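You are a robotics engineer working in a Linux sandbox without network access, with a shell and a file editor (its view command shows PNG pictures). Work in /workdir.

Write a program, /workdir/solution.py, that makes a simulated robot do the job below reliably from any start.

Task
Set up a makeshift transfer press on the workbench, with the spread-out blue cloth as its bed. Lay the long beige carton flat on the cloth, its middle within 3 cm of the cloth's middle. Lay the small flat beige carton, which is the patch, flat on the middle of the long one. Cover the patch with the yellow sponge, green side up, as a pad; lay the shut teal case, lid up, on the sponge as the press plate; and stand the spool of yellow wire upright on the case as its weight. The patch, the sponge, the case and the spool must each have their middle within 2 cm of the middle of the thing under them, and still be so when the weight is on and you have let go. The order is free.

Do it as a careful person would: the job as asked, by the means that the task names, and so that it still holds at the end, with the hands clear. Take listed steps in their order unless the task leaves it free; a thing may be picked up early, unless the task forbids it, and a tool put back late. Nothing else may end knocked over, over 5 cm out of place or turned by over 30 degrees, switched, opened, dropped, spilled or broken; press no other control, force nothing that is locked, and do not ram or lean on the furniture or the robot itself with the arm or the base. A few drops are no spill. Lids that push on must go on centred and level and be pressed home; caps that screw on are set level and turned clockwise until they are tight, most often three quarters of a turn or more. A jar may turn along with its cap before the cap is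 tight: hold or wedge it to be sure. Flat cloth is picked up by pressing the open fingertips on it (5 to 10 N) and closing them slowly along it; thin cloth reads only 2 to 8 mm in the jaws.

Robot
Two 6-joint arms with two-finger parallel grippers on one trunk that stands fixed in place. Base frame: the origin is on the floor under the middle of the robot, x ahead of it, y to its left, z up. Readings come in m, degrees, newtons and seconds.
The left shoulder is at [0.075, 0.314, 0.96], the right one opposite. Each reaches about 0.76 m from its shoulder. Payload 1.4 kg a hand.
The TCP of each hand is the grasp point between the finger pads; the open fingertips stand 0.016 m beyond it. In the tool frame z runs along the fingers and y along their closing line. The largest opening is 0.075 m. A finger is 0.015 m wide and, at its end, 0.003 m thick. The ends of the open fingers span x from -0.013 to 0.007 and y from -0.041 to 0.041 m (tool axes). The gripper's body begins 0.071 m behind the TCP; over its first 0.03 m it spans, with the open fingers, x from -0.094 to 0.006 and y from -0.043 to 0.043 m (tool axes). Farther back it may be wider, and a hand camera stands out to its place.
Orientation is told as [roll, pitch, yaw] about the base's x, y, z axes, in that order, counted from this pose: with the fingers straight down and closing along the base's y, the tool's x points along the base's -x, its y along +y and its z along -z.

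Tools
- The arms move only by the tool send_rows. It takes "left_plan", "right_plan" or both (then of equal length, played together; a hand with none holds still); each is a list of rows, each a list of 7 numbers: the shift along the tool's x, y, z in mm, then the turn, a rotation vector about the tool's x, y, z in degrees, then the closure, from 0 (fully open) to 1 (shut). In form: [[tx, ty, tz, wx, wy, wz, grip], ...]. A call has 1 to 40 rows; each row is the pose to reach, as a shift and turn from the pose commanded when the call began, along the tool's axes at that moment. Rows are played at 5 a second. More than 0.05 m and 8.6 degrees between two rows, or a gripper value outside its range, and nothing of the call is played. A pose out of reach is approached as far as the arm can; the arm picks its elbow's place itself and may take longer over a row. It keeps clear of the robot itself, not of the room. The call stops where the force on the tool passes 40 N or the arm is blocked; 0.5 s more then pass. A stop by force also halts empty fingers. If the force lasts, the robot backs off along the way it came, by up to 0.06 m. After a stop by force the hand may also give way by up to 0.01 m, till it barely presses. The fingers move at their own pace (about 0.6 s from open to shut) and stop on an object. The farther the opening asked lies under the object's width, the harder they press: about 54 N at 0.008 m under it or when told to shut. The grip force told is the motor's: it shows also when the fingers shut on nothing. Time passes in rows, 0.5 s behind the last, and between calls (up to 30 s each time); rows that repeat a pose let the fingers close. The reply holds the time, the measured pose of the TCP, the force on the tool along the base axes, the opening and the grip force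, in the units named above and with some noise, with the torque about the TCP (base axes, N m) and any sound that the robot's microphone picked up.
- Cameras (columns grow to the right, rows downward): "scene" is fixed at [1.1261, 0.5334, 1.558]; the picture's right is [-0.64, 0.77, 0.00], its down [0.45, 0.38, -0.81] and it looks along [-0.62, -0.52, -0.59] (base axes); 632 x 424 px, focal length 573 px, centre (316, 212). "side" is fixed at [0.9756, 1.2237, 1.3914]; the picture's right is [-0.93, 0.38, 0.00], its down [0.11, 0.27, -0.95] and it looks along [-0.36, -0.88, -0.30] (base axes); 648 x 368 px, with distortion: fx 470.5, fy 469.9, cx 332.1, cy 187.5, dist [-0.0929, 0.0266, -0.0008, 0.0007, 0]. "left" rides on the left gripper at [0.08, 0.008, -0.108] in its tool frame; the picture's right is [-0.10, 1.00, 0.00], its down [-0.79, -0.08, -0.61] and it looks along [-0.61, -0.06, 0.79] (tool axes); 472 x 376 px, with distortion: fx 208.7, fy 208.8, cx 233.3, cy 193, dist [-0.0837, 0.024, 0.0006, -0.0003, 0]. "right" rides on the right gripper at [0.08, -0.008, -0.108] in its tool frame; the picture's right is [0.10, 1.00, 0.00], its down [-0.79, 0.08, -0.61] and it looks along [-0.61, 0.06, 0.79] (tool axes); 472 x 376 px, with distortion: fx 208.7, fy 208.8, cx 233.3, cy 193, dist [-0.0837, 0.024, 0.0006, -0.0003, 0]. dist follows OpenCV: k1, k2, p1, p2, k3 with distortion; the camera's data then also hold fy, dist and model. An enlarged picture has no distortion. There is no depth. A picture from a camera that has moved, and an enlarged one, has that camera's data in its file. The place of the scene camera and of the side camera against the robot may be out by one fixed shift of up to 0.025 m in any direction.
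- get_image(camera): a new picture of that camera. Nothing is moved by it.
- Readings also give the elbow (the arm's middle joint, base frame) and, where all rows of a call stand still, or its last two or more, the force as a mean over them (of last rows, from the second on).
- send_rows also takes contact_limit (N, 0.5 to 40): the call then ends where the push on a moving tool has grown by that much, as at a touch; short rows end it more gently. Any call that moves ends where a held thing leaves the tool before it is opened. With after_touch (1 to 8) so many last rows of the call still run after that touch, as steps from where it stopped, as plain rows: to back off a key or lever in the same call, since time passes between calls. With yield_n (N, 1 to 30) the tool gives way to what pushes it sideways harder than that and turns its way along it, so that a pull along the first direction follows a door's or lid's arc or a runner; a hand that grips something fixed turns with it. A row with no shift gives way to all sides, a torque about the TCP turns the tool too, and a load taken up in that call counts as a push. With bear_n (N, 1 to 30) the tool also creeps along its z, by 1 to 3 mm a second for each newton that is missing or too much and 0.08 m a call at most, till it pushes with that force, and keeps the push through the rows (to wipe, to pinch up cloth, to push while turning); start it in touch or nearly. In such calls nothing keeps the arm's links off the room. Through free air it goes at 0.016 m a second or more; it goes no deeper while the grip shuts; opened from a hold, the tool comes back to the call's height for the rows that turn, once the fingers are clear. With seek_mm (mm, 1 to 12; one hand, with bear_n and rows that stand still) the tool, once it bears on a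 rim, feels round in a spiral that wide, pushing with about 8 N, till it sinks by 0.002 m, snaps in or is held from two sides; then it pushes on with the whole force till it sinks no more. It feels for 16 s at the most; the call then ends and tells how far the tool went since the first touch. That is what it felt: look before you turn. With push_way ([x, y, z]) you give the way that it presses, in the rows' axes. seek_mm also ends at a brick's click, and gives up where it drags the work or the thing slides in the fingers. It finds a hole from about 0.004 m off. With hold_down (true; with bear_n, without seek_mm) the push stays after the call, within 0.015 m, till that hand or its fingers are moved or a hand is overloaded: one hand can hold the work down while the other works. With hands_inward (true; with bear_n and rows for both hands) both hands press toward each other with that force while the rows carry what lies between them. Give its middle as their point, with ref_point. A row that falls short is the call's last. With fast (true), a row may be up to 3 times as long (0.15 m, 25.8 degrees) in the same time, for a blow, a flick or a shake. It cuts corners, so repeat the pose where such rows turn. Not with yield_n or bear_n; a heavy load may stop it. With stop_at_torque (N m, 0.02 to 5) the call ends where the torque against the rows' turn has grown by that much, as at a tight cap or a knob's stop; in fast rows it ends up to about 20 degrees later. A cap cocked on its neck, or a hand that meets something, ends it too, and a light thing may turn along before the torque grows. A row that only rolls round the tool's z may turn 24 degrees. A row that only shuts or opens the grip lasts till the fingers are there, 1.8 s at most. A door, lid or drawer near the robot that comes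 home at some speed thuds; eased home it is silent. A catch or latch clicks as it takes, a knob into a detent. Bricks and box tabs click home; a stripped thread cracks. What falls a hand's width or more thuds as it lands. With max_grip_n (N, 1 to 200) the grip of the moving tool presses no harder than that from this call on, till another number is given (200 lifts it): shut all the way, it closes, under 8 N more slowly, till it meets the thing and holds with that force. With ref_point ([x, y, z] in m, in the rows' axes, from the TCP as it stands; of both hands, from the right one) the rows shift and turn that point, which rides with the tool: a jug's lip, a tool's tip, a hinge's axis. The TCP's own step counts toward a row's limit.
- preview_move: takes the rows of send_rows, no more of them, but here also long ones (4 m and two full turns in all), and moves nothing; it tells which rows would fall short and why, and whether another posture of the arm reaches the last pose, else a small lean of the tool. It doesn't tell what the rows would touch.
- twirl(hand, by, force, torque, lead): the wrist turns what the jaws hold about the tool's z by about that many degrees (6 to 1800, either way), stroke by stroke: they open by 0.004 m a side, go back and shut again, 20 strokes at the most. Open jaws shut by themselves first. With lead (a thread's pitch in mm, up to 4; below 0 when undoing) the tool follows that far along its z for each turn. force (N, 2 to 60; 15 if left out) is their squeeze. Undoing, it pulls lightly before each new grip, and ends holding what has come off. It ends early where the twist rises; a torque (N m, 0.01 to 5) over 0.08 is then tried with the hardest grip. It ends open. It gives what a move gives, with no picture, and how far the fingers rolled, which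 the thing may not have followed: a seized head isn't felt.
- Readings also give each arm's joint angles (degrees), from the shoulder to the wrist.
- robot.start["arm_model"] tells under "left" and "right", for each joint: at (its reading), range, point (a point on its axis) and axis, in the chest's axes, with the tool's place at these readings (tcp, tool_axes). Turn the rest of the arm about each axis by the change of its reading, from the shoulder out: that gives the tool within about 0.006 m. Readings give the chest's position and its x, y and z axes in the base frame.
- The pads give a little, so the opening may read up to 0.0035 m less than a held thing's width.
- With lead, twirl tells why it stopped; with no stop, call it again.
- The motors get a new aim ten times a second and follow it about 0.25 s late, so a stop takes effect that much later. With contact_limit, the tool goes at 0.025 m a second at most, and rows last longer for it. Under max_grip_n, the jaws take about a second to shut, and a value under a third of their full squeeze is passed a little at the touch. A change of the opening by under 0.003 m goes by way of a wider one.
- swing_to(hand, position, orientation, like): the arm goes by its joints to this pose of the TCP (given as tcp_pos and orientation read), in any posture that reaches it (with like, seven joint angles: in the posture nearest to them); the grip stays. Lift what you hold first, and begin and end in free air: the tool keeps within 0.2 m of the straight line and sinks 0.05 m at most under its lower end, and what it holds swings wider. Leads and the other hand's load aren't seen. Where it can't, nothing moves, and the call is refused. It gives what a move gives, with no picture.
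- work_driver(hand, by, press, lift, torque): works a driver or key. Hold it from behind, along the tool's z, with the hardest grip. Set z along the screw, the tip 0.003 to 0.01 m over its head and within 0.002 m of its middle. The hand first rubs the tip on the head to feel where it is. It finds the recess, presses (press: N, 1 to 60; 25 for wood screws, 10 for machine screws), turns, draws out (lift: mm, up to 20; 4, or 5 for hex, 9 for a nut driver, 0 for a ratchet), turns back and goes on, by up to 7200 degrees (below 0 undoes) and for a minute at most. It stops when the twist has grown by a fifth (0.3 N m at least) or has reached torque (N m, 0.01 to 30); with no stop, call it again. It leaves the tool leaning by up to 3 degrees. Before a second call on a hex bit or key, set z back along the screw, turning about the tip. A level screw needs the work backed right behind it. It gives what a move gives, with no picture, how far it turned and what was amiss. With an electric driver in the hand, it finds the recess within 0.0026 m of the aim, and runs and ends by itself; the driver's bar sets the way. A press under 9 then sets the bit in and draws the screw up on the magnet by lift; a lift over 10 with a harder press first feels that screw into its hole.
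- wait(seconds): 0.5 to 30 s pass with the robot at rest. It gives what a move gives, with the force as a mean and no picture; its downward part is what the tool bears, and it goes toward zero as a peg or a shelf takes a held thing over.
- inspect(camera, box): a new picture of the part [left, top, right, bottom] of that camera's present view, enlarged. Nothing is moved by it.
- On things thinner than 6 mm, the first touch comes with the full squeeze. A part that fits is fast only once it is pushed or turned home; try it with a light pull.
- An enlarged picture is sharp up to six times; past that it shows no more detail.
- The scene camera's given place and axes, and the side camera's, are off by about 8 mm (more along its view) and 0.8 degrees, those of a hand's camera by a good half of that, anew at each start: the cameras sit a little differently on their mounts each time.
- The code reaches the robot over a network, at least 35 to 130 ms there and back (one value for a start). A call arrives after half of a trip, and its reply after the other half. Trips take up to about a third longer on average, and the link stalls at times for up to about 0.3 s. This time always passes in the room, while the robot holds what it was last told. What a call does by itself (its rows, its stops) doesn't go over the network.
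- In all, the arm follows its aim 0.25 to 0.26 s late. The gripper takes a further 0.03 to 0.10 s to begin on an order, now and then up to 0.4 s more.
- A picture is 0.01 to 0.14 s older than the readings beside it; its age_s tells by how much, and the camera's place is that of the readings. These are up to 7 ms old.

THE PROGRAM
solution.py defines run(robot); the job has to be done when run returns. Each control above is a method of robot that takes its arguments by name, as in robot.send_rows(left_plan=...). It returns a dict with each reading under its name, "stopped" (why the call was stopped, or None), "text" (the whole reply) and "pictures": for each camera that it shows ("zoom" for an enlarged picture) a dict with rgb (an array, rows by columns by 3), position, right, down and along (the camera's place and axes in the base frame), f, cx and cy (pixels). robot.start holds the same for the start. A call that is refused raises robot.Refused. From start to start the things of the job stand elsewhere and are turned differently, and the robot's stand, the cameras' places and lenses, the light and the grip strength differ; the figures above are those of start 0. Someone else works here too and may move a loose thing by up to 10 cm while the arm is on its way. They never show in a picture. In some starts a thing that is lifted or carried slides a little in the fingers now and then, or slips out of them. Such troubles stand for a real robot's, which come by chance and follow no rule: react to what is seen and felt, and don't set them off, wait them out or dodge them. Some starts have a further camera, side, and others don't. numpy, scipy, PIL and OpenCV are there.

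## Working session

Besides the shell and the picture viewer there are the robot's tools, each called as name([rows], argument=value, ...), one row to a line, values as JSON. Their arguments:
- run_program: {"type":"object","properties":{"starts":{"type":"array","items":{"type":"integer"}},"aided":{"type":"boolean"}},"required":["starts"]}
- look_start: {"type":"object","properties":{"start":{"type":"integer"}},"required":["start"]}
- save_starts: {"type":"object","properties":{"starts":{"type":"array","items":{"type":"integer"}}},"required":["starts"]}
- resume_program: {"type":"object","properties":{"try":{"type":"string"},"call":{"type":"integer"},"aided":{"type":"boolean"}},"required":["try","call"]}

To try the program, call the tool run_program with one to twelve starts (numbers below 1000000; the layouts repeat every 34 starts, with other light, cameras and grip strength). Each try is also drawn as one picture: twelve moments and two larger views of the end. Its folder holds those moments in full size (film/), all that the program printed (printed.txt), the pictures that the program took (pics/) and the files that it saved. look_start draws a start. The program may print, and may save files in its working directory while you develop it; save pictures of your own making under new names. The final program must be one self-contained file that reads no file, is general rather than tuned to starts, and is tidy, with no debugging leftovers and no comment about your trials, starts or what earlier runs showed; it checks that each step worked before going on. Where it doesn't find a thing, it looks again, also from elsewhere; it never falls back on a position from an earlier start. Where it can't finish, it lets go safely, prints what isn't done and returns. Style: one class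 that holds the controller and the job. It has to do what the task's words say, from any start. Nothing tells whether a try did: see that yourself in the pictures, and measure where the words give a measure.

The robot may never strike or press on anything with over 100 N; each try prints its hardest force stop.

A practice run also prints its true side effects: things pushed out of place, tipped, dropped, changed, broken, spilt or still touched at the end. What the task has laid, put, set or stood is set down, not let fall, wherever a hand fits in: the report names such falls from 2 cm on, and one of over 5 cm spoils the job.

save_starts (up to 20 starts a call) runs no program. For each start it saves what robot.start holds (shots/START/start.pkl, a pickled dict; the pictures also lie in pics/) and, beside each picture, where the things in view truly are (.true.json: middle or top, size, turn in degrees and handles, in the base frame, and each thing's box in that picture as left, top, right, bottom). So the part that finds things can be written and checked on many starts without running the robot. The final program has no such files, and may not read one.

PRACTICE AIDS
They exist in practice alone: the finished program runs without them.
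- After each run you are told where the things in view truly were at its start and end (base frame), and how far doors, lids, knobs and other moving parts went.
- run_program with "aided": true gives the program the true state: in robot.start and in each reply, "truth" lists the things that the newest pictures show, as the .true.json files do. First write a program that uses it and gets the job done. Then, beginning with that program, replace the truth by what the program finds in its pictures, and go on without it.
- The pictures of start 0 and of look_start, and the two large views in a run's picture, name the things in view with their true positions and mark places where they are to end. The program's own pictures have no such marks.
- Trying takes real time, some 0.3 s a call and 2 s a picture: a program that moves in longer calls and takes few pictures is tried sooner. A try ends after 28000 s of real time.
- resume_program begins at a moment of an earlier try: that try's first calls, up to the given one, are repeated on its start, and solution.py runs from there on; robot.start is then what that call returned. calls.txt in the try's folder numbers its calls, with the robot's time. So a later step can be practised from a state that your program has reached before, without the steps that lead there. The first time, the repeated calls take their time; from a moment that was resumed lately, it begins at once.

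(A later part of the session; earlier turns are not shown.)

```bash
cd /workdir/dev; cat src/e_move.py src/f_look.py
```

```text
    # ------------------------------------------------------------------ moving

    def read_pose(self, hand):
        axes = Rotation.from_euler("xyz", self.readings[hand + "_orientation"], degrees=True).as_matrix()
        return frame(self.readings[hand + "_tcp_pos"], axes @ FINGERS_DOWN)

    def tool(self, hand):
        return self.as_true(hand, self.read_pose(hand))

    def gap(self, hand):
        return self.readings[hand + "_finger_gap"]

    def take_aim(self, hand):
        """Command the pose that the tool is read at, so that the commanded pose is known again."""
        pose = self.aims[hand] = self.read_pose(hand)
        self.drags[hand] = np.zeros(6)
        angles = Rotation.from_matrix(pose[:3, :3] @ FINGERS_DOWN).as_euler("xyz", degrees=True)
        try:
            self.readings = self.robot.swing_to(hand=hand, position=pose[:3, 3].tolist(), orientation=angles.tolist(),
                                                like=list(self.readings[hand + "_joint angles"]))
        except self.robot.Refused:
            pass

    def send(self, hand, poses, **options):
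        """Play commanded poses, in as many rows as their distances take.  A call that is stopped is a setback."""
        path = []
        for start, goal in zip([self.aims[hand], *poses], poses):
            shift = goal[:3, 3] - start[:3, 3]
            twist = Rotation.from_matrix(goal[:3, :3] @ start[:3, :3].T).as_rotvec()
            count = 1 + int(max(np.linalg.norm(shift) / 0.04, np.degrees(np.linalg.norm(twist)) / 8))
            path += [nudge(start, shift * k / count, twist * k / count) for k in range(1, count + 1)]
        for first in range(0, len(path), 40):
            steps = np.linalg.inv(self.aims[hand]) @ path[first:first + 40]
            rows = np.c_[1000 * steps[:, :3, 3], Rotation.from_matrix(steps[:, :3, :3]).as_rotvec(degrees=True),
                         np.full(len(steps), self.grips[hand])]
            self.readings = self.robot.send_rows(**{hand + "_plan": rows.tolist()}, **options)
            self.aims[hand] = self.aims[hand] @ steps[-1]
            stop = self.readings["stopped"] or ""
            if stop:
                self.take_aim(hand)
            if hand in self.held and ("left the tool" in stop or self.gap(hand) < 0.008):
                raise Setback(f"the {self.held.pop(hand)[0]} slipped out of the fingers")
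            if stop:
                raise Setback(f"the {hand} arm was stopped")

    def follow(self, hand, poses, presses=0.0):
        """Lead the tool through true poses.  Each joint is commanded ahead by what friction and load hold
        it back, and by what it takes to press down with so many newtons at each pose."""
        have = self.joints_for(hand, self.read_pose(hand))[0]
        limit = 2.5 * JOINT_PLAY + 1.2
        lead = np.clip(self.joints_for(hand, self.aims[hand])[0] - have, -limit, limit)
        wants, commands = self.joints_for(hand, self.as_read(hand, poses))[0], []
        for want, press in zip(wants, np.broadcast_to(presses, len(poses))):
            change = (np.sign(want - have) - self.drags[hand]) * (1 - np.exp(-abs(want - have) / 0.25))
            self.drags[hand] += change
            lead, have = lead + JOINT_PLAY * change, want
            joints = want + lead
            if press:
                heights = np.array([self.pose_for(hand, want + step)[2, 3] for step in np.eye(6)])
                levers = (heights - self.pose_for(hand, want)[2, 3]) / np.radians(1)
                joints -= np.degrees(press * levers / JOINT_STIFFNESS)
            joints += max(FOREARM_BEND + 5 - joints[2], 0) * np.array([0, -0.5, 1, -0.5, 0, 0])  # never quite straight
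            commands.append(self.pose_for(hand, np.clip(joints, -JOINT_RANGE, JOINT_RANGE)))
        self.send(hand, np.array(commands))

    @staticmethod
    def between(hand, start, goal, step):
        """Poses from start to goal, eased in and out, along an arc about the arm's base."""
        offsets = [pose[:3, 3] - ARM_BASE[hand] for pose in (start, goal)]
        sweep = wrap(heading(offsets[1]) - heading(offsets[0]))
        swung_back = turn("z", -sweep)
        twist = Rotation.from_matrix(start[:3, :3].T @ swung_back @ goal[:3, :3]).as_rotvec()
        rows = max(np.linalg.norm(offsets[1] - offsets[0]) / step, (np.degrees(np.linalg.norm(twist)) + abs(sweep)) / 6)
        share = 0.5 - 0.5 * np.cos(np.linspace(0, np.pi, int(1.6 * rows) + 2)[1:, None])
        straight = frame(offsets[0] + share * (swung_back @ offsets[1] - offsets[0]),
                         start[:3, :3] @ Rotation.from_rotvec(share * twist).as_matrix())
        return frame(ARM_BASE[hand], turn("z", share[:, 0] * sweep)) @ straight

    def glide(self, hand, goal, tolerance=None, step=0.012):
        """Move straight to a true pose; with a tolerance, correct until the readings are that near to it."""
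        self.follow(hand, self.between(hand, self.tool(hand), goal, step))
        for _ in range(3 if tolerance else 0):
            if np.linalg.norm(self.tool(hand)[:3, 3] - goal[:3, 3]) < tolerance:
                break
            self.follow(hand, self.between(hand, self.tool(hand), goal, 0.003))

    def settle(self, hand):
        """Wait until the arm has stopped swaying."""
        for _ in range(4):
            before = self.tool(hand)[:3, 3]
            self.readings = self.robot.wait(seconds=0.7)
            if np.linalg.norm(self.tool(hand)[:3, 3] - before) < 0.0008:
                break

    def bulk(self, hand):
        """Balls that fill the hand and its load, in the tool's frame."""
        if hand not in self.held:
            return np.vstack([HAND_BALLS, SHUT_FINGERS if self.grips[hand] else OPEN_FINGERS])
        name, held = self.held[hand]
        spots = carry(held, np.vstack([part.spots[::5] for part in PARTS[name]]))
        return np.vstack([HAND_BALLS, OPEN_FINGERS, np.c_[spots, np.zeros(len(spots))]])

    def clearance(self, hand, poses):
        """Least distance of the hand and its load from the bench and from the things on it."""
        balls = self.bulk(hand)
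        gaps = [self.distance(poses, balls, name, place) for name, place in self.places.items()]
        return np.min([np.min(carry(poses, balls[:, :3])[..., 2] - balls[:, 3], -1) - CLOTH_TOP, *gaps], 0)

    def off_wall(self, hand, poses, margin):
        """The poses, moved away from the wall where the hand comes nearer to it than the margin."""
        return nudge(poses, np.minimum(self.wall_gap(poses, self.bulk(hand)) - margin, 0)[..., None] * self.wall[:3])

    def travel(self, hand, goal):
        """Go to a true pose in free air, on the lowest path that stays clear of everything."""
        ends = np.array([self.tool(hand), goal])
        step = 0.018 if hand in self.held else 0.028

        def margin(path, at_ends, most):
            away = np.linalg.norm((path[:, None] - ends)[..., :2, 3], axis=2)
            return np.minimum(np.min(at_ends + 0.4 * away, 1), most)

        path = self.between(hand, *ends, step)
        for level in np.arange(ends[:, 2, 3].min() + 0.01, 1.15, 0.01):
            if np.all(self.clearance(hand, path) >= margin(path, self.clearance(hand, ends) - 0.004, 0.032)):
                break
            corners = ends.copy()
            corners[:, 2, 3] = np.maximum(ends[:, 2, 3], level)
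            stations = [ends[0], *(self.within_reach(hand, corner) for corner in corners), goal]
            path = np.vstack([self.between(hand, a, b, step) for a, b in zip(stations, stations[1:])])
        self.follow(hand, self.off_wall(hand, path, margin(path, self.wall_gap(ends, self.bulk(hand)), 0.03)))

    def within_reach(self, hand, pose):
        """The pose, drawn in toward the arm's base as far as it takes to reach it."""
        options = nudge(pose, np.arange(0, 0.2, 0.002)[:, None] * self.inward(hand, pose))
        stretch = self.joints_for(hand, self.as_read(hand, options))[1]
        return options[np.argmax(stretch < FULL_STRETCH - 0.002)]

    def stand_off(self, hand, pose, height):
        """A pose above the given one, and a little back along the fingers."""
        return self.within_reach(hand, nudge(pose, height * (UP - 0.5 * pose[:3, 2] * [1, 1, 0])))

    @staticmethod
    def radial_pose(hand, azimuth, radius, height, tilt):
        axes = turn("z", azimuth)
        position = ARM_BASE[hand] * [1, 1, 0] + axes @ [radius, 0, height]
        return frame(position, axes @ turn("y", -tilt) @ FINGERS_DOWN)

    def free_height(self):
        """A height at which the empty hand is clear of everything on the bench."""
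        return max([1.0, *(place[2, 3] + SIZE[name][2] + 0.05 for name, place in self.places.items())])

    def park(self, hand):
        """Draw the arm in, out of the other's way and out of the scene camera's view of the bench."""
        rest = self.radial_pose(hand, self.homes[hand], 0.28, 1.08, 28)
        if np.linalg.norm(self.tool(hand)[:3, 3] - rest[:3, 3]) > 0.04:
            self.travel(hand, rest)

    def rise(self, hand, height):
        """Move straight up, as far as the arm's reach allows."""
        self.glide(hand, self.within_reach(hand, nudge(self.tool(hand), height * UP)), 0.012)

    def set_grip(self, hand, closure, force=200):
        if closure != self.grips[hand]:
            self.grips[hand] = closure
            self.send(hand, np.repeat(self.aims[hand][None], 3, 0), max_grip_n=force)

    # ------------------------------------------------------------------ finding things

    def next_layer(self):
        """The layer that belongs on the pile's top, in a tuple that is empty if there is none."""
        return LAYERS[LAYERS.index(self.pile[-1]) + 1:][:1] if self.pile else ()

    def resting_height(self, spot):
        return CLOTH_TOP if self.cloth is not None and self.depth(self.cloth, spot) > 0 else BENCH

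    def hand_parts(self, hand):
        """The parts of a hand that hide things from its camera, with their poses in the tool's frame."""
        return [(GRIPPER_BODY, frame()), *((FINGERS[side], frame([0, side * self.gap(hand) / 2, 0])) for side in FINGERS)]

    def screens(self, skip=(), hand=None):
        """The parts that may hide things: other things, and the hand that looks, with its load."""
        parts = [(part, place) for name, place in self.places.items() if name not in skip for part in PARTS[name]]
        if hand:
            tool = self.tool(hand)
            parts += [(part, tool @ pose) for part, pose in self.hand_parts(hand)]
            if hand in self.held and self.held[hand][0] not in skip:
                name, held = self.held[hand]
                parts += [(part, tool @ held) for part in PARTS[name]]
        return parts

    def find_cloth(self, view):
        """Note the cloth's outline and middle, if enough of it shows."""
        mask = cv2.morphologyEx((view.likeness["blue"] > 0.5).astype(np.uint8), cv2.MORPH_OPEN, np.ones((3, 3)))
        patches = sorted(cv2.findContours(mask, cv2.RETR_EXTERNAL, cv2.CHAIN_APPROX_NONE)[0], key=cv2.contourArea)
        rims = [self.unproject(view, patch[:, 0], CLOTH_TOP)[:, :2] for patch in patches[::-1][:4] if len(patch) > 40]
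        if rims:
            rim = np.vstack([rim for rim in rims if np.linalg.norm(rim.mean(0) - rims[0].mean(0)) < 0.25])
            outline = cv2.convexHull(rim.astype(np.float32))
            centre, sides, _ = cv2.minAreaRect(outline)
            if 0.28 < min(sides) and max(sides) < 0.40:
                self.cloth, self.middle = outline, np.array(centre)

    def find_wall(self, view):
        """Note the bench's longest edge that has the whole robot on its inner side: the wall stands behind it."""
        top = np.maximum(view.likeness["wood"] * ramp(view.tint[..., 2], -1.1, -0.7), view.likeness["blue"]) > 0.5
        top = cv2.morphologyEx(top.astype(np.uint8), cv2.MORPH_CLOSE, np.ones((3, 3)))
        top = cv2.morphologyEx(top, cv2.MORPH_OPEN, np.ones((7, 7)))
        longest = 10
        for patch in sorted(cv2.findContours(top, cv2.RETR_EXTERNAL, cv2.CHAIN_APPROX_NONE)[0], key=cv2.contourArea)[-1:]:
            pixels = patch[np.all((patch > 2) & (patch < np.array(top.shape[::-1]) - 3), 2)]
            rim = self.unproject(view, pixels, BENCH) * [1, 1, 0]
            rim = rim[np.linalg.norm(rim, axis=1) < 1.3]
            for outward, along, _ in np.swapaxes(turn("z", np.arange(0, 360, 0.5)), 1, 2):
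                offset = np.percentile(rim @ outward, 97)
                edge = rim[abs(rim @ outward - offset) < 0.006]
                length = len(np.unique(np.round(edge @ along, 2)))
                if length > longest and max(base @ outward for base in ARM_BASE.values()) + 0.05 < offset < 0.9:
                    longest, self.wall = length, (edge, outward, along)
        if longest > 10:
            edge, outward, along = self.wall
            slope, offset = np.polyfit(edge @ along, edge @ outward, 1)
            self.wall = np.r_[outward - slope * along, offset + WALL_GAP]

    def best_match(self, view, name, pose, span, rise, screens):
        """The pose near the given one, at any heading, in which the thing's colours match best."""
        shifts, best = lattice(span, span, rise), (-1, pose)
        for yaw in range(0, 180, {SPOOL: 180, LONG: 6}.get(name, 15)):
            turned = nudge(pose, 0, np.radians(yaw) * UP)
            scores = self.match(view, {name: turned}, screens, shifts)
            if scores.max() > best[0]:
                best = scores.max(), nudge(turned, shifts[scores.argmax()])
        return best

    def likely_places(self, view, name):
        """Poses at which the bench, seen from above, shows the thing's top, its flank, and bare ground around."""
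        length, width, height = SIZE[name]
        grid = np.mgrid[0.15:1.05:0.004, -0.9:0.7:0.004, BENCH + height:1].squeeze().transpose(1, 2, 0)
        pixels = self.project(view, grid)[0]
        top, flank, wood, cloth = (self.sample(view.likeness[colour], pixels)
                                   for colour in (PARTS[name][-1].colour, PARTS[name][0].colour, "wood", "blue"))
        around = (1 - top) * (0.3 + 0.7 * np.max([flank, wood, cloth], 0))
        offsets = np.mgrid[-0.1:0.101:0.004, -0.1:0.101:0.004].transpose(1, 2, 0)
        yaws, scores = np.arange(0, 180, 10), []
        for yaw in yaws:
            beyond = np.max(abs(offsets @ turn("z", yaw)[:2, :2]) - [length / 2, width / 2], -1)
            inside, ring = (mask / mask.sum() for mask in (beyond < -0.002, (beyond > 0.002) & (beyond < 0.016)))
            scores.append(cv2.filter2D(top, -1, inside) * cv2.filter2D(around, -1, ring)
                          * (0.4 + 0.6 * ramp(cv2.filter2D(flank, -1, ring), 0, 0.1)))
        best = np.max(scores, 0)
        peaks = np.argwhere((best == cv2.dilate(best, np.ones((15, 15)))) & (best > 0.08))
        for row, column in sorted(peaks, key=lambda peak: -best[tuple(peak)])[:4]:
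            spot = grid[row, column]
            yaw = yaws[np.argmax([score[row, column] for score in scores])]
< truncated lines 254-281 >
...rted(finds, key=lambda find: -find[0]):
            if name not in settled and apart(name, place):
                self.places[name] = settled[name] = place
                if place[2, 3] > CLOTH_TOP + 0.008:
                    self.pile.append(name)

    def overlap(self, name, place, other, pose):
        """Whether the middle of either thing lies in the other."""
        return min(self.distance(place, np.array([[0, 0, SIZE[name][2] / 2, 0]]), other, pose),
                   self.distance(pose, np.array([[0, 0, SIZE[other][2] / 2, 0]]), name, place)) < 0.004

    def confirm_closely(self, name, options, screens):
        """Judge the best few doubtful finds anew, each in an enlarged scene picture."""
        judged = []
        for score, place in sorted(options, key=lambda option: -option[0]):
            if score > 0.12 and len(judged) < 3 and not any(self.overlap(name, place, name, pose) for _, pose in judged):
                view = self.scene_view(self.corners(name, place))
                guesses = place, self.best_match(view, name, place, 0.012, 0, screens)[1]
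                judged.append(max((self.confirm(view, name, guess, screens) for guess in guesses), key=lambda o: o[0]))
        return judged

    def confirm(self, view, name, pose, screens):
        """Fit a lying thing in a picture whose camera may be nearer or farther than thought.  Gives a score
        (0 to 1) and the thing's pose."""
        moved, found = self.fit(view, {name: pose}, {name: [0.04, 0.04, 0.03, 0, 0, 0.3]}, [0] * 6, UP, screens, 0.008)
        ray = moved[name][:3, 3] + SIZE[name][2] / 2 * UP - view.pose[:3, 3]
        rise = pose[2, 3] - moved[name][2, 3]
        score = found[name] * self.match(view, moved, screens)[0] * ramp(abs(rise), 0.09, 0.05)
        return score, nudge(moved[name], ray * rise / ray[2])

    def scene_view(self, around=None):
        """A picture from the scene camera: whole, or enlarged about some points."""
        if around is None:
            picture = self.robot.get_image(camera="scene")["pictures"]["scene"]
        else:
            whole = self.wholes["scene"]
            whole.pose = whole.pose if self.scene_pose is None else self.scene_pose
            picture = self.robot.inspect(camera="scene", box=self.box_about(whole, around, 12))["pictures"]["zoom"]
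        view = self.view_of("scene", picture)
        view.pose = view.pose if self.scene_pose is None else self.scene_pose
        return view

    def box_about(self, view, points, margin):
        """The part of a picture, of the picture's own shape, that holds the points."""
        size = np.array(view.rgb.shape[1::-1])
        pixels = np.clip(self.project(view, points)[0], 0, size)
        half = size * np.clip(np.max((np.ptp(pixels, axis=0) + 2 * margin) / size), 0.2, 1) / 2
        centre = np.clip((pixels.min(0) + pixels.max(0)) / 2, half, size - half)
        return [int(edge) for edge in (*(centre - half), *(centre + half))]

    def survey(self):
        """Look over the bench with the scene camera: the cloth, the pile, and the loose things."""
        view = self.scene_view()
        self.find_cloth(view)
        # A layer that has slipped from the hand may lie on the pile and hide its top.
        self.locate(view, [name for name in self.next_layer() if name not in self.places])
        self.check_pile(view)
        self.locate(view, [name for name in LAYERS if name not in self.pile and self.misses[name] < 2])
        if self.scene_pose is None:
            spreads = {name: [0.05, 0.05, 0, 0, 0, 0.2] for name in self.places}
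            for _ in range(2):
                self.places.update(self.fit(view, self.places, spreads, [0, 0, 0.02, 0.012, 0.012, 0],
                                            view.pose[:3, 3], reach=0.004)[0])
            self.scene_pose = view.pose
            self.find_cloth(view)
            self.find_wall(view)

    def check_pile(self, whole):
        """Measure the pile in an enlarged scene picture.  Top layers that are not there are struck from it."""
        while self.pile:
            poses, shifts = self.as_stacked(self.pile), lattice(0.12, 0.12, 0)
            shift = shifts[self.match(whole, poses, (), shifts).argmax()]
            poses = {name: nudge(pose, shift) for name, pose in poses.items()}
            view = self.scene_view(np.vstack([self.corners(name, pose) for name, pose in poses.items()]))
            terms = [0.01, 0.01, 0, 0, 0, 0.03], poses[LONG][:3, 3], ()
            best = self.seek_top(view, self.judge(view, view.pose, poses, *terms), self.pile, 0.06, *terms)
            if best.found[self.pile[-1]] > 0.45:
                for name, pose in best.poses.items():
                    self.places[name] = self.scene_pose @ np.linalg.inv(best.camera) @ pose
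                return
            del self.places[self.pile.pop()]

    def judge(self, view, camera, poses, camera_spread, pivot, screens):
        """Fit one lying thing, or the layers of the pile, from a guess of the camera's pose.  Gives the
        outcome and its score (0 to 2)."""
        *lower, top = poses
        spreads = {name: [0.0015, 0.0015, 0.001, 0.015, 0.015, 0.03] for name in lower}
        spreads[top] = [0.004, 0.004, 0.001, 0.03, 0.03, 0.1] if lower else [0, 0, 0, 0, 0, 0.2]
        spreads[next(iter(poses))][2:5] = 0, 0, 0
        view.pose = camera
        moved, found = self.fit(view, poses, spreads, camera_spread, pivot, screens)
        shown = np.mean([found[name] for name in poses if name != PATCH or name == top])
        return SimpleNamespace(camera=view.pose, poses=moved, found=found,
                               score=shown + self.match(view, moved, screens)[0])

    def seek_top(self, view, best, layers, margin, camera_spread, pivot, screens):
        """Try whether a pile of these layers, with the top one wherever it matches best, fits the picture
        better by a margin than the outcome so far."""
        if len(layers) == 1:
            return best
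        view.pose, poses, top = best.camera, self.as_stacked(layers, best.poses), layers[-1]
        under = [(part, poses[name]) for name in layers[:-1] for part in PARTS[name]]
        poses[top] = self.best_match(view, top, poses[top], 0.024, 0, [*screens, *under])[1]
        other = self.judge(view, best.camera, poses, camera_spread, pivot, screens)
        return other if other.score > best.score + margin else best

    def as_stacked(self, names, places=None):
        """The poses of the pile's layers if each lies level on the one under it."""
        places, heights = places or self.places, CLOTH_TOP + np.cumsum([0, *(SIZE[name][2] for name in names)])
        return {name: frame([*places[name][:2, 3], height], turn("z", heading(places[name][:3, 0])))
                for name, height in zip(names, heights)}

    def look_around(self):
        """Look for what is missing from elsewhere: with the hands' cameras, and past the moved arms."""
        for hand, veer in product(HANDS, (0, -30, 30)):
            missing = [name for name in LAYERS if name not in self.places]
            if not missing and self.cloth is not None:
                break
            self.park(*set(HANDS) - {hand})
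            toward = heading(np.r_[(0.5, 0) if self.cloth is None else self.middle, 0] - ARM_BASE[hand])
            self.travel(hand, self.off_wall(hand, self.radial_pose(hand, toward + veer, 0.34, 1.06, 22), 0.06))
            self.find_cloth(self.scene_view())
            self.locate(self.hand_view(hand), missing, hand)
            self.locate(self.scene_view(), [name for name in missing
                                            if name not in self.places and self.misses[name] < 2])

    def hand_view(self, hand, around=None, margin=0):
        """A picture from a hand's camera, whole or enlarged about some points, with the camera's true pose as
        far as it is known."""
        self.settle(hand)
        whole = self.wholes[hand]
        mount = nudge(self.mounts[hand], self.mount_errors.get(hand, 0))
        whole.pose = self.tool(hand) @ mount
        if around is None:
            picture = self.robot.get_image(camera=hand)["pictures"][hand]
        else:
            picture = self.robot.inspect(camera=hand, box=self.box_about(whole, around, margin))["pictures"]["zoom"]
        view = self.view_of(hand, picture)
        view.read, view.mount = view.pose @ np.linalg.inv(self.mounts[hand]), mount
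        view.pose = self.as_true(hand, view.read) @ mount
        return view

    def calibrate(self, hand):
        """Learn how the hand's camera really sits, from where it sees the fingertips.  What lies behind them
        may mislead, so two views have to agree."""
        for other in self.anchored - {hand}:
            self.errors[hand] = self.errors[other][0], np.eye(3)
        toward, findings = np.r_[self.middle, 0] - ARM_BASE[hand], []
        tips = np.array([TIP * [1, side, 1] for side in (-1, 1)])
        self.set_grip(hand, 0.0)
        for veer, draw_in in product((0, 12, -12), (0.1, 0.17)):
            radius = min(np.hypot(*toward[:2]), 0.56) - draw_in
            self.travel(hand, self.radial_pose(hand, heading(toward) + veer, radius, self.free_height(), 24))
            view = self.hand_view(hand, carry(self.tool(hand), tips), 50)
            view.pose = view.mount
            pixels = [self.fingertip(view, pixel) for pixel in self.project(view, tips)[0]]
            if all(pixel is not None for pixel in pixels):
                rays = unit(np.c_[(pixels - view.centre) / view.focal, [1, 1]]) @ view.mount[:3, :3].T
                across = [np.eye(3) - np.outer(ray, ray) for ray in rays]
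                error = np.linalg.solve(sum(across), across[0] @ tips[0] + across[1] @ tips[1]) - view.mount[:3, 3]
                for earlier in findings:
                    if np.linalg.norm(error - earlier) < 0.002:
                        self.mount_errors[hand] = (error + earlier) / 2
                        return
                findings.append(error)
        self.mount_errors[hand] = min(findings, key=np.linalg.norm, default=np.zeros(3))

    @staticmethod
    def fingertip(view, pixel):
        """The topmost point of the dark finger near a pixel, or None if what lies behind it is too dark."""
        half = int(0.1 * view.focal)
        corner = np.maximum(pixel.astype(int) - half, 0)
        light = view.rgb[corner[1]:corner[1] + 2 * half, corner[0]:corner[0] + 2 * half].max(2)
        light = cv2.resize(cv2.GaussianBlur(light, (0, 0), 0.5), None, fx=3, fy=3)
        behind, finger = np.percentile(light[:half], 20), np.percentile(light[-half:], 8)
        labels = cv2.connectedComponents((light < (behind + finger) / 2).astype(np.uint8))[1]
        if behind < 1.6 * finger or not labels[-1].any():
            return None
        rows, columns = np.nonzero(labels == np.bincount(labels[-1][labels[-1] > 0]).argmax())
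        top = columns[rows < rows.min() + 9]
        if min(rows.min(), top.min(), light.shape[1] - 1 - top.max()) == 0:
            return None
        return corner + np.array([top.mean() + 0.5, rows.min()]) / 3 - 0.5

    def corners(self, name, pose):
        return carry(pose, slab(*SIZE[name][:2], [(0, 0), (SIZE[name][2], 0)]))

    def look(self, hand, names, doubt):
        """Look at a thing, or at the layers of the stack, and at what the hand holds.  `doubt` tells how far
        (m) they may be from where they are thought to be.  Tells whether they were seen."""
        around = [self.corners(name, self.places[name]) for name in names]
        if hand in self.held:
            around.append(self.corners(self.held[hand][0], self.tool(hand) @ self.held[hand][1]))
        view = self.hand_view(hand, np.vstack(around), 15 + 1200 * doubt)
        if hand in self.held:
            self.see_held(hand, view)
        return bool(names) and self.see_lying(hand, view, names, doubt)

    def see_lying(self, hand, view, names, doubt):
        """Fit a lying thing or the pile in a hand's picture, and learn from that where the hand truly is.  Tells
        whether all is there."""
        start, screens, rise = view.pose, self.screens(names, hand), np.clip(doubt / 2, 0.009, 0.028)
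        if len(names) == 1:
            poses = {names[0]: self.places[names[0]]}
            pose = self.best_match(view, names[0], poses[names[0]], doubt, rise, screens)[1]
            shift = pose[:3, 3] - poses[names[0]][:3, 3]
            guess = shift, {names[0]: nudge(pose, -shift)}
        else:
            poses, shifts = self.as_stacked(names), lattice(doubt, doubt, rise, step=0.003)
            guess = shifts[np.argmax(self.match(view, poses, screens, shifts) - np.linalg.norm(shifts, axis=1))], poses
        best = None
        for shift, poses in ((np.zeros(3), poses), guess):
            camera = nudge(start, -shift)
            terms = ([0.01, 0.01, 0.01, 0.03, 0.03, 0.002], (camera @ np.linalg.inv(view.mount))[:3, 3],
                     self.screens(names) + [(part, nudge(pose, -shift)) for part, pose in self.screens(LAYERS, hand)])
            outcome = self.judge(view, camera, poses, *terms)
            if best is None or outcome.score > best.score + 0.05:
                best, best_terms = outcome, terms
        if hand not in self.held:
            best = self.seek_top(view, best, names, 0.06, *best_terms)
            if PATCH in names[:-1]:  # it cannot be seen under the sponge, but its height can
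                best = self.seek_top(view, best, [name for name in names if name != PATCH], 0.2, *best_terms)
        if max(best.found.values()) < 0.5:
            return False
        tool = best.camera @ np.linalg.inv(view.mount)
        self.errors[hand] = tool[:3, 3] - view.read[:3, 3], view.read[:3, :3].T @ tool[:3, :3]
        self.anchored.add(hand)
        self.places.update({name: pose for name, pose in best.poses.items() if best.found[name] > 0.35})
        if len(best.poses) < len(names):
            self.pile.remove(PATCH)
            del self.places[PATCH]
            raise Setback("the patch has slid out from under the sponge")
        return best.found[names[-1]] > 0.35

    def see_held(self, hand, view):
        """Fit the thing in the hand, which may have slid between the pads."""
        name, held = self.held[hand]
        view, screens = SimpleNamespace(**vars(view) | {"pose": view.mount}), self.hand_parts(hand)
        shifts = lattice(0.028, 0, 0.028)
        unlikely = 4 * np.linalg.norm(shifts, axis=1)
        k, best = np.argmax(self.match(view, {name: held}, screens, shifts) - unlikely), 0.8
        for guess, doubt in ((held, 0), (nudge(held, shifts[k]), 0.1 + unlikely[k])):
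            moved, found = self.fit(view, {name: guess}, {name: [0.004, 0.001, 0.004, 0, 0, 0]}, [0] * 6, UP, screens)
            score = found[name] + self.match(view, moved, screens)[0] - doubt
            if score > best:
                best, self.held[hand] = score, (name, moved[name])
```

```bash
cd /workdir/dev; cat src/g_job.py
```

```text
    # ------------------------------------------------------------------ handling things

    def goal_of(self, name):
        """Where the middle of a layer's underside belongs.  All that the patch bears goes over its middle."""
        below = [layer for layer in self.pile if LAYERS.index(layer) < LAYERS.index(name)]
        if not below:
            return np.r_[self.middle, CLOTH_TOP]
        return np.r_[self.places[below[:2][-1]][:2, 3], self.places[below[-1]][2, 3] + SIZE[below[-1]][2]]

    def free_spot(self, hand):
        """A place on the cloth, clear of the pile and of other things, where the hand can set its load down."""
        name, held = self.held[hand]
        radius = np.hypot(*SIZE[name][:2]) / 2
        spots = np.r_[self.middle, CLOTH_TOP] + lattice(0.18, 0.18, 0, step=0.02)
        spots = spots[self.depth(self.cloth, spots) > 0.6 * radius + 0.008]
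        gaps = [self.distance(frame(spots), np.array([[0, 0, 0, radius]]), *entry) for entry in self.places.items()]
        off_middle = np.linalg.norm(spots[:, :2] - self.middle, axis=1)
        gap = np.min([np.full(len(spots), 0.05) if name == LONG else off_middle - 0.06 - radius, *gaps], 0)
        costs = 4 * ramp(gap, 0.05, 0) + 500 * np.maximum(-gap, 0) + 5 * off_middle
        costs += [min(self.settings(hand, name, held[None], spot, self.places)[1][0], 30) for spot in spots]
        return spots[costs.argmin()]

    def approach(self, name, goal, plan):
        """Bring the hand over a thing, looking twice on the way down.  Gives the plan as it then stands."""
        hand = plan.hand
        if hand not in self.mount_errors:
            self.calibrate(hand)
        self.set_grip(hand, float(plan.sliding), 10)
        doubt = 0.028 if hand in self.anchored else 0.056
        self.travel(hand, self.off_wall(hand, self.stand_off(hand, plan.pose, 0.08), 0.8 * doubt))
        for doubt in (doubt, 0.012):
            if not self.look(hand, list(self.pile) if name in self.pile else [name], doubt):
                self.misses[name] += 1
                self.anchored.discard(hand)
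                if name not in self.pile:
                    del self.places[name]
                raise Setback(f"the {name} is not where it was")
            plan = self.plan(name, goal, [hand], plan.sliding, plan.pose)
            if plan is None or plan.blockers:
                raise Setback(f"the {name} lies otherwise than thought")
            if doubt > 0.012:
                above = self.places[name][2, 3] + SIZE[name][2] + 0.03 - plan.pose[2, 3]
                self.glide(hand, self.stand_off(hand, plan.pose, above), 0.004)
        return plan

    def pick(self, name, goal, plan):
        """Take a thing and lift it."""
        hand, pose = plan.hand, self.approach(name, goal, plan).pose
        self.glide(hand, pose, 0.0025, step=0.006)
        lying = np.linalg.inv(self.tool(hand)) @ self.places[name]
        held = self.clamped(name, lying)
        self.set_grip(hand, 1.0, GRASPS[name][4])
        width, askew = np.linalg.norm(held[1, :2] * SIZE[name][:2]), np.linalg.norm(held[1, :2] - lying[1, :2])
        if not 0.72 * width < self.gap(hand) < width + 0.005 + 0.015 * askew:
            self.misses[name] += 1
            self.fumbles.append(pose)
            raise Setback(f"the fingers did not get a good hold of the {name}")
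        self.held[hand], self.misses[name] = (name, held), 0
        del self.places[name]
        if name in self.pile:
            self.pile.remove(name)
        self.rise(hand, 0.035)

    def slide(self, name, plan):
        """Press the shut fingers lightly on a thing and draw it along; harder, if it has not followed before."""
        start = self.places[name][:3, 3]
        stuck = sum(np.linalg.norm(start - earlier) < 0.012 for earlier in self.strokes)
        if stuck > 3:
            raise Impasse(f"the {name} cannot be brought within reach")
        plan = self.approach(name, None, plan)
        self.glide(plan.hand, self.within_reach(plan.hand, nudge(plan.pose, 0.003 * UP)), 0.0025, step=0.006)
        rows = np.arange(29)
        shares, presses = np.interp(rows, (4, 24), (0, 1)), np.interp(rows, (0, 4, 24, 28), (0, 1, 1, 0))
        self.strokes.append(start)
        self.follow(plan.hand, nudge(plan.pose, shares[:, None] * plan.stroke), SLIDING_PRESS * 1.4 ** stuck * presses)
        self.places[name] = nudge(self.places[name], plan.stroke)
        self.rise(plan.hand, 0.05)
        self.park(plan.hand)
        self.set_grip(plan.hand, 0.0)

    def put(self, hand, stacking):
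        """Set the held thing down, on the pile or else aside on the cloth, and look at how it lies."""
        name = self.held[hand][0]
        under = list(self.pile) if stacking else []
        spot = None if stacking else self.free_spot(hand)

        def over(height):
            goal = self.goal_of(name) if stacking else spot
            poses, cost = self.settings(hand, name, self.held[hand][1][None], goal, self.places)
            if stacking and np.isinf(cost[0]):
                raise Setback(f"the {name} cannot be set on the pile as it is held")
            return self.within_reach(hand, nudge(poses[0], height * UP))

        pose = over(0.035)
        if under:
            beside = pose[:3, 1] * np.sign(pose[:3, 1] @ (self.tool(hand) - pose)[:3, 3])
            pose = nudge(pose, 0.075 * beside - 0.05 * ramp(-pose[2, 2], 0.8, 0.5) * pose[:3, 2] * [1, 1, 0])
        self.travel(hand, self.within_reach(hand, pose))
        if not self.look(hand, under, 0.028 if hand in self.anchored else 0.056) and under:
            self.anchored.discard(hand)
            raise Setback("the pile is not as it was")
        if under:
            self.travel(hand, over(0.03))
        self.glide(hand, over(0.014), 0.004, step=0.008)
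        self.look(hand, under, 0.009)
        self.glide(hand, over(0.008), 0.002, step=0.004)
        # Pressed on the patch, the squeezed sponge would shoot it away.
        self.glide(hand, over(0.004 if name == SPONGE else -0.002), step=0.004)
        place = self.tool(hand) @ self.held.pop(hand)[1]
        self.places[name] = frame([*place[:2, 3], (self.goal_of(name) if stacking else spot)[2]],
                                  turn("z", heading(place[:3, 0])))
        if stacking:
            self.pile.append(name)
            self.placings[name] += 1
        self.set_grip(hand, 0.0)
        self.glide(hand, self.stand_off(hand, self.tool(hand), 0.06))
        self.look(hand, under + [name], 0.009)

    def move(self, name, stacking, waiting=()):
        """Put a thing on the pile, or aside; or first do what has to be done for that."""
        goal = self.goal_of(name) if stacking else None
        plan = self.plan(name, goal) or self.plan(name, None, sliding=True)
        if plan is None:
            raise Impasse(f"the {name} is out of reach")
        blockers = [other for other in plan.blockers if other not in waiting]
        if blockers:
            self.move(blockers[0], False, (*waiting, name))
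        elif plan.sliding:
            self.slide(name, plan)
        else:
            self.pick(name, goal, plan)
            self.put(plan.hand, stacking)

    # ------------------------------------------------------------------ the job

    def sound_layers(self):
        """How many layers of the pile, from below, lie flat, centred and in their order.  The top one is held
        to a closer measure, which keeps the pile in balance, as long as trying again may help."""
        middle = self.middle
        for count, name in enumerate(self.pile):
            place, allowed = self.places[name], 0.027 if name == LONG else 0.017
            if name == self.pile[-1] and self.placings[name] < 3:
                middle, allowed = self.goal_of(name)[:2], 0.018 if name == LONG else 0.008
            if name != LAYERS[count] or np.linalg.norm(place[:2, 3] - middle) > allowed or place[2, 2] < 0.99:
                return count
            middle = place[:2, 3]
        return len(self.pile)

    def advance(self):
        """Look at how things stand and do the next step.  Tells whether the press is complete."""
        for hand in HANDS:
            self.park(hand)
        self.survey()
        if self.cloth is None or len(self.places) < len(LAYERS):
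            self.look_around()
        if self.cloth is None:
            raise Impasse("the cloth was not found")
        sound = self.sound_layers()
        if sound == len(LAYERS):
            return True
        name = LAYERS[sound]
        if self.pile[sound:] not in ([], [name]):
            self.move(self.pile[-1], False)
            return False
        if name not in self.places:
            raise Impasse(f"the {name} was not found")
        bed = np.array([[0, 0, 0, 0.09 if name == LONG else 0]])
        on_bed = [other for other, place in self.places.items() if other != name and other not in self.pile
                  and self.distance(frame(self.goal_of(LONG)), bed, other, place) < 0]
        self.move(on_bed[0] if on_bed else name, stacking=not on_bed)
        return False

    def free_hand(self, hand):
        """Set aside what the hand still holds, or open it and lift it off the work."""
        if hand not in self.aims:
            self.wake(hand)
        if hand in self.held:
            self.rise(hand, 0.02)
            self.put(hand, False)
        elif self.grips[hand] or self.clearance(hand, self.tool(hand)) < 0.02:
            self.set_grip(hand, 0.0)
            self.rise(hand, 0.06)

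    def wake(self, hand):
        """Tilt the hand forward, so that its camera sees the bench."""
        self.take_aim(hand)
        start = self.tool(hand)[:3, 3]
        radius = np.linalg.norm(start[:2] - ARM_BASE[hand][:2])
        self.glide(hand, self.radial_pose(hand, self.homes[hand], radius, max(start[2], 1.02), 30), step=0.025)

    def let_go(self, hand):
        """Lower a load that could not be set aside onto whatever is under it, and open the hand."""
        if hand in self.held:
            self.glide(hand, nudge(self.tool(hand), -self.clearance(hand, self.tool(hand)) * UP), step=0.006)
            del self.held[hand]
            self.free_hand(hand)

    def build(self):
        """Go on step by step until the press stands."""
        setbacks = Counter()
        for _ in range(40):
            try:
                for hand in HANDS:
                    self.free_hand(hand)
                if self.advance():
                    return
            except (Setback, self.robot.Refused) as setback:
                print(f"Looking again: {setback}")
                setbacks[str(setback)] += 1
                if setbacks[str(setback)] > 5:
                    raise Impasse(f"time and again {setback}") from setback
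        raise Impasse("it took too many steps")

    def work(self):
        try:
            self.build()
            print("The press is set up.")
        except Impasse as impasse:
            for step, hand in product((self.free_hand, self.let_go, self.park), HANDS):
                with suppress(Setback, self.robot.Refused):
                    step(hand)
            print(f"Not done, since {impasse}. Not in place: {', '.join(LAYERS[self.sound_layers():])}.")


def run(robot):
    TransferPress(robot).work()
```

```bash
cd /workdir/dev; sed -n 84,118p src/f_look.py; cat src/d_plan.py
```

```text
        peaks = np.argwhere((best == cv2.dilate(best, np.ones((15, 15)))) & (best > 0.08))
        for row, column in sorted(peaks, key=lambda peak: -best[tuple(peak)])[:4]:
            spot = grid[row, column]
            yaw = yaws[np.argmax([score[row, column] for score in scores])]
            yield frame([*spot[:2], self.resting_height(spot)], turn("z", yaw))

    def search(self, view, name, screens):
        """Look for a thing all over a picture, and on the pile if it comes next.  Gives what might be it:
        scores (0 to 1) and poses."""
        guesses = []
        for pose in self.likely_places(view, name):
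            guesses += [pose, self.best_match(view, name, pose, 0.012, 0, screens)[1]]
        if name in self.next_layer():
            guesses.append(self.best_match(view, name, frame(self.goal_of(name)), 0.032, 0, screens)[1])
        return [self.confirm(view, name, guess, screens) for guess in guesses]

    def locate(self, view, names, hand=None):
        """Note where a picture shows these loose things.  No two things can be at the same place."""
        screens, finds = self.screens(set(LAYERS) - set(self.pile), hand), []
        settled = {name: place for name, place in self.places.items() if name not in names}

        def apart(name, place):
            return not any(self.overlap(name, place, *entry) for entry in settled.items())

        for name in names:
            options = [self.confirm(view, name, self.places[name], screens)] if name in self.places else []
            if not options or options[0][0] < 0.6:
                options = [option for option in options + self.search(view, name, screens) if apart(name, option[1])]
                if hand is None and max((score for score, _ in options), default=0) < 0.6:
                    options = self.confirm_closely(name, options, screens)
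            finds += [(score, name, place) for score, place in options if score > 0.38]
        for _, name, place in sorted(finds, key=lambda find: -find[0]):
            if name not in settled and apart(name, place):
                self.places[name] = settled[name] = place
                if place[2, 3] > CLOTH_TOP + 0.008:
    # ------------------------------------------------------------------ reach and room

    @staticmethod
    def joints_for(hand, poses):
        """Joint angles (degrees) that give tool poses as read, and the distance from shoulder to wrist link."""
        fingers, across = poses[..., :3, 2], poses[..., :3, 0]
        wrist = poses[..., :3, :3] @ WRIST + poses[..., :3, 3] - ARM_BASE[hand]
        outward = unit(wrist * [1, 1, 0])
        pitch = np.arctan2(np.sum(fingers * outward, -1), fingers[..., 2]) % (2 * np.pi)
        out = np.sum(wrist * outward, -1) - SHOULDER - WRIST_LINK * np.sin(pitch)
        up = wrist[..., 2] - WRIST_LINK * np.cos(pitch)
        stretch = np.hypot(out, up)
        bend = np.arccos(np.clip((stretch ** 2 - UPPER_ARM ** 2 - FOREARM ** 2) / (2 * UPPER_ARM * FOREARM), -1, 1))
        lean = np.arctan2(out, up) - np.arctan2(FOREARM * np.sin(bend), UPPER_ARM + FOREARM * np.cos(bend))
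        elbow = bend + np.radians(FOREARM_BEND)
        swing = np.arcsin(np.sum(fingers * np.cross(UP, outward), -1))
        unrolled = np.cos(pitch)[..., None] * outward - np.sin(pitch)[..., None] * UP
        roll = np.arctan2(np.sum(across * np.cross(fingers, unrolled), -1), np.sum(across * unrolled, -1))
        angles = np.stack([np.radians(heading(wrist)), lean, elbow, pitch - lean - elbow, swing, roll], -1)
        return np.degrees(angles), stretch

    @staticmethod
    def pose_for(hand, joints):
        """The tool pose that these joint angles give."""
        azimuth, lean, elbow, flex, swing, roll = joints
        links = [(90, SHOULDER), (lean, UPPER_ARM), (lean + elbow - FOREARM_BEND, FOREARM),
                 (lean + elbow + flex, WRIST_LINK)]
        wrist = ARM_BASE[hand] + turn("z", azimuth) @ sum(turn("y", angle) @ UP * length for angle, length in links)
        axes = turn("z", azimuth) @ turn("y", lean + elbow + flex) @ turn("x", -swing) @ turn("z", roll)
        return frame(wrist - axes @ WRIST, axes)

    def as_read(self, hand, poses):
        """What the readings will be when the tool truly has these poses."""
        shift, twist = self.errors[hand]
        return frame(poses[..., :3, 3] - shift, poses[..., :3, :3] @ twist.T)

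    def as_true(self, hand, pose):
        """Where the tool truly is when it is read at this pose."""
        shift, twist = self.errors[hand]
        return frame(pose[:3, 3] + shift, pose[:3, :3] @ twist)

    def slack(self, hand, poses):
        """How far (m) true tool poses lie inside the arm's reach; the wrist's limits count as reach."""
        joints, stretch = self.joints_for(hand, self.as_read(hand, poses))
        wrist_room = np.min([86, 86, 116] - abs(joints[..., 3:]), -1)
        return np.minimum(np.minimum(FULL_STRETCH - stretch, stretch - 0.18), 0.002 * wrist_room)

    @staticmethod
    def distance(poses, balls, name, place):
        """Least distance between a thing and balls that ride on the poses."""
        length, width, height = SIZE[name]
        corner = width / 2 if name == SPOOL else 0
        local = carry(np.linalg.inv(place) @ poses, balls[:, :3])
        flat = abs(local[..., :2]) - [length / 2 - corner, width / 2 - corner]
        beside = np.maximum(np.linalg.norm(np.maximum(flat, 0), axis=-1) - corner, 0)
        return np.min(np.hypot(beside, np.maximum(local[..., 2] - height, 0)) - balls[:, 3], -1)

    def wall_gap(self, poses, balls):
        """Least distance between the wall and balls that ride on the poses."""
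        return self.wall[3] - np.max(carry(poses, balls[:, :3]) @ self.wall[:3] + balls[:, 3], -1)

    def room(self, hand, poses, floor, others, fingers=OPEN_FINGERS, spare=0.0):
        """For tool poses at a thing lying at height `floor`: cost of their tightness (infinite where they
        cannot be had with so much to spare), and per other thing whether it is in the way."""
        slack, wall = self.slack(hand, poses), self.wall_gap(poses, np.vstack([HAND_BALLS, fingers]))
        lowest = np.min(carry(poses, HAND_BALLS[:, :3])[..., 2] - HAND_BALLS[:, 3], -1) - BENCH
        cost = 2 * (ramp(slack, 0.025, 0) ** 2 + ramp(lowest, 0.024, 0) ** 2 + ramp(wall, 0.03, 0) ** 2)
        cost[np.minimum(slack, np.minimum(lowest, wall - 0.002)) < spare] = np.inf
        blocked = {}
        for name, place in others.items():
            gap = self.distance(poses, HAND_BALLS, name, place)
            if place[2, 3] + SIZE[name][2] > floor + 0.005:
                gap = np.minimum(gap, self.distance(poses, fingers, name, place) + 0.003)
            cost += 2 * ramp(gap, 0.025, 0.005) ** 2
            blocked[name] = gap < 0.004 + spare
        return cost, blocked

    @staticmethod
    def grasps(name, place):
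        """Ways to take a thing: the tool's poses in the thing's frame, and what speaks against each."""
        spots, sides, skews, heights, _ = GRASPS[name]
        skews = sorted({sign * skew for skew in skews for sign in (-1, 1)})
        spot, side, end, skew, height, tilt = np.array(list(product(
            spots, sides, (0, 180), skews, heights, (0, 10, 20, 26, 32, 38, 42, 46, 49, 52, 54, 56, 58)))).T
        axes = turn("z", side + end + skew) @ turn("y", -tilt) @ FINGERS_DOWN
        position = turn("z", side + end)[:, :, 0] * spot[:, None] - axes @ PAD
        on_cloth = 0.0015 * (place[2, 3] > BENCH + 0.003)
        position[:, 2] = height + on_cloth + 0.016 * np.cos(np.radians(tilt)) + 0.007 * np.sin(np.radians(tilt))
        cost = (((tilt - 34) / 25) ** 2 + (skew / max(skews[-1], 1)) ** 2 + 150 * (height - heights[0])
                + 2 * (spot / min(spots)) ** 2 + (name == PATCH) * (side > 0) * (0.2 + (skew / 14) ** 2))
        return frame(position, axes), cost

    @staticmethod
    def clamped(name, held):
        """A thing's poses in the tool's frame once the shutting jaws have squared and centred it."""
        across = held[..., 1, :3] * [1, 1, 0]
        if name != SPOOL:
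            across = across * (abs(across) == abs(across).max(-1, keepdims=True))
        twist = np.cross((held[..., :3, :3] @ unit(across)[..., None])[..., 0], [0, 1, 0])
        axes = Rotation.from_rotvec(twist).as_matrix()
        position = (axes @ (held[..., :3, 3] - PAD)[..., None])[..., 0] + PAD
        return frame(position * [1, 0, 1], axes @ held[..., :3, :3])

    @staticmethod
    def fingertip_holds(name):
        """Ways to press the shut fingers on a thing's top: the tool's poses in the thing's frame, and what
        speaks against each.  Rolled on its side, the hand can lie flatter and so reaches farther."""
        _, width, top = SIZE[name]
        ends = (-0.06, 0.06) if name == LONG else (0,)
        end, short, side, tilt, roll = np.array([(*spot, *posture) for *spot, posture in product(
            ends, np.linspace(0, width / 2 - 0.007, 4), range(0, 360, 6), SLIDING_POSTURES)]).T
        axes = turn("z", side) @ turn("y", -tilt) @ FINGERS_DOWN @ turn("z", roll)
        tips = np.array(list(product((-0.002, 0.006), (-0.003, 0.003), [0.016]))) @ np.swapaxes(axes, 1, 2)
        lowest = tips[np.arange(len(tips)), tips[..., 2].argmin(1)]
        position = end[:, None] * [1, 0, 0] - turn("z", side)[:, :, 0] * short[:, None] + top * UP - lowest
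        return frame(position, axes), 150 * short + abs(tilt - (32 if name == SPONGE else 68)) / 25

    def stroke(self, name, hand):
        """The shift that brings a thing within a hand's easy reach and off the wall, and the things in its way.
        It stays off the cloth's rim, and between the things and the wall, where there is sure to be bench."""
        place, shifts = self.places[name], lattice(0.08, 0.08, 0, step=0.01)
        lengths, moved = np.linalg.norm(shifts, axis=1), nudge(place, shifts)
        spots = PARTS[name][-1].spots[::3] * [1, 1, 0]
        rim = np.c_[spots, np.zeros(len(spots))]
        ground = np.vstack([self.cloth[:, 0], *(self.corners(*entry)[:, :2] for entry in self.places.items())])
        ground = np.vstack([ground, ground + np.outer(self.wall[3] - WALL_GAP - ground @ self.wall[:2], self.wall[:2])])
        radii = np.linalg.norm((self.as_read(hand, moved)[:, :3, 3] - ARM_BASE[hand])[:, :2], axis=1)
        cost = (60 * np.maximum(radii - EASY_REACH[name], 0) + 10 * lengths + 4 * radii
                + 80 * np.maximum(0.095 - self.wall_gap(moved, np.zeros((1, 4))), 0)
                + 900 * np.maximum(0.014 - self.depth(cv2.convexHull(np.float32(ground)), moved[:, :3, 3]), 0))
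        swept = np.array([nudge(place, share * shifts) for share in (0.5, 1)])
        if place[2, 3] < BENCH + 0.003:
            cost += 150 * np.maximum(self.depth(self.cloth, carry(swept, spots)).max((0, 2)) + 0.008, 0)
        hits = {other: self.distance(swept, rim, other, pose).min(0)
                < min(0.008, self.distance(place, rim, other, pose) - 0.001)
                for other, pose in self.places.items() if other != name}
        cost += sum((9 if other in self.pile else 1) * hit for other, hit in hits.items())
        best = np.where((lengths > 0.025) & (lengths < 0.085), cost, np.inf).argmin()
        return shifts[best], [other for other in hits if hits[other][best]]

    @staticmethod
    def depth(outline, points):
        """How far points lie inside an outline."""
        depths = [cv2.pointPolygonTest(outline, (x, y), True) for x, y, _ in points.reshape(-1, 3).tolist()]
        return np.reshape(depths, points.shape[:-1])

    def settings(self, hand, name, held, goal, others):
        """For each way of holding a thing (its poses in the tool's frame): the best tool pose for setting it
        down at the goal, level if at all possible, and its cost."""
        level = np.linalg.inv(held)[:, None]
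        veer, dip = np.array(list(product((0, -10, 10, -20, 20, -32, 32, -45, 45), (0, -4, 4, -9, 9)))).T
        level = frame(axes=turn("z", -heading(np.cross(level[..., :3, 1], UP)))) @ level
        goals = goal + SIZE[name][0] / 2 * np.radians(abs(dip))[:, None] * UP
        poses = frame(goals, turn("z", heading(goal - ARM_BASE[hand]) + veer) @ turn("y", dip)) @ level
        cost, blocked = self.room(hand, poses, goal[2], others)
        cost += 2 * ramp(self.slack(hand, nudge(poses, 0.035 * UP)), 0.035, 0) ** 2
        cost += (veer / 40) ** 2 + abs(dip) + np.where(sum(blocked.values()), np.inf, 0)
        best, rows = cost.argmin(1), np.arange(len(held))
        return poses[rows, best], cost[rows, best]

    def plan(self, name, goal, hands=HANDS, sliding=False, near=None):
        """The best way to take a thing, or to slide it: the hand, its pose, and the things in the way.  A thing
        is taken so that it can be set down at the goal, if there is one.  With `near`, the hand is already at
        the thing and is to turn little from that pose.  None if it cannot be done."""
        place, best = self.places[name], None
        others = {other: pose for other, pose in self.places.items() if other != name}
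        local, base_cost = self.fingertip_holds(name) if sliding else self.grasps(name, place)
        for hand in hands:
            reached = np.flatnonzero(self.slack(hand, place @ local) > -0.002)
            poses = place @ local[reached]
            limits = place[2, 3], others, SHUT_FINGERS if sliding else OPEN_FINGERS, 0.003 if near is None else -0.002
            cost, blocked = self.room(hand, poses, *limits)
            stroke, blockers = self.stroke(name, hand) if sliding else (None, [])
            for share in (0.5, 1) if sliding else ():
                for other, hit in self.room(hand, nudge(poses, share * stroke), *limits)[1].items():
                    blocked[other] |= hit
            cost += base_cost[reached] + np.sum((self.joints_for(hand, poses)[0][:, 4:] / 60) ** 2, 1)
            cost += sum((12 if other in self.pile else 4) * hit for other, hit in blocked.items())
            for fumble in self.fumbles:
                cost += 4 * ramp(np.sum((poses - fumble)[:, :3] ** 2 * [1, 1, 1, 100], (1, 2)), 0.3, 0)
            if near is not None:
                cost += 4 * np.sum((poses - near)[:, :3, :3] ** 2, (1, 2))
            short = [k for k in np.argsort(cost)[:150] if np.isfinite(cost[k])]
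            if short and goal is not None:
                held = self.clamped(name, np.linalg.inv(local[reached[short]]))
                cost[short] += np.minimum(self.settings(hand, name, held, goal, others)[1], 9)
            k = min(short, key=cost.__getitem__, default=None)
            if short and (best is None or cost[k] < best.cost):
                blockers += [other for other in blocked if blocked[other][k]]
                best = SimpleNamespace(hand=hand, sliding=sliding, pose=poses[k], stroke=stroke, cost=cost[k],
                                       blockers=[other for other in blockers if other not in self.pile])
        return best

    @staticmethod
    def inward(hand, pose):
        """The level direction from a pose to the arm's base."""
        return unit((ARM_BASE[hand] - pose[:3, 3]) * [1, 1, 0])
```

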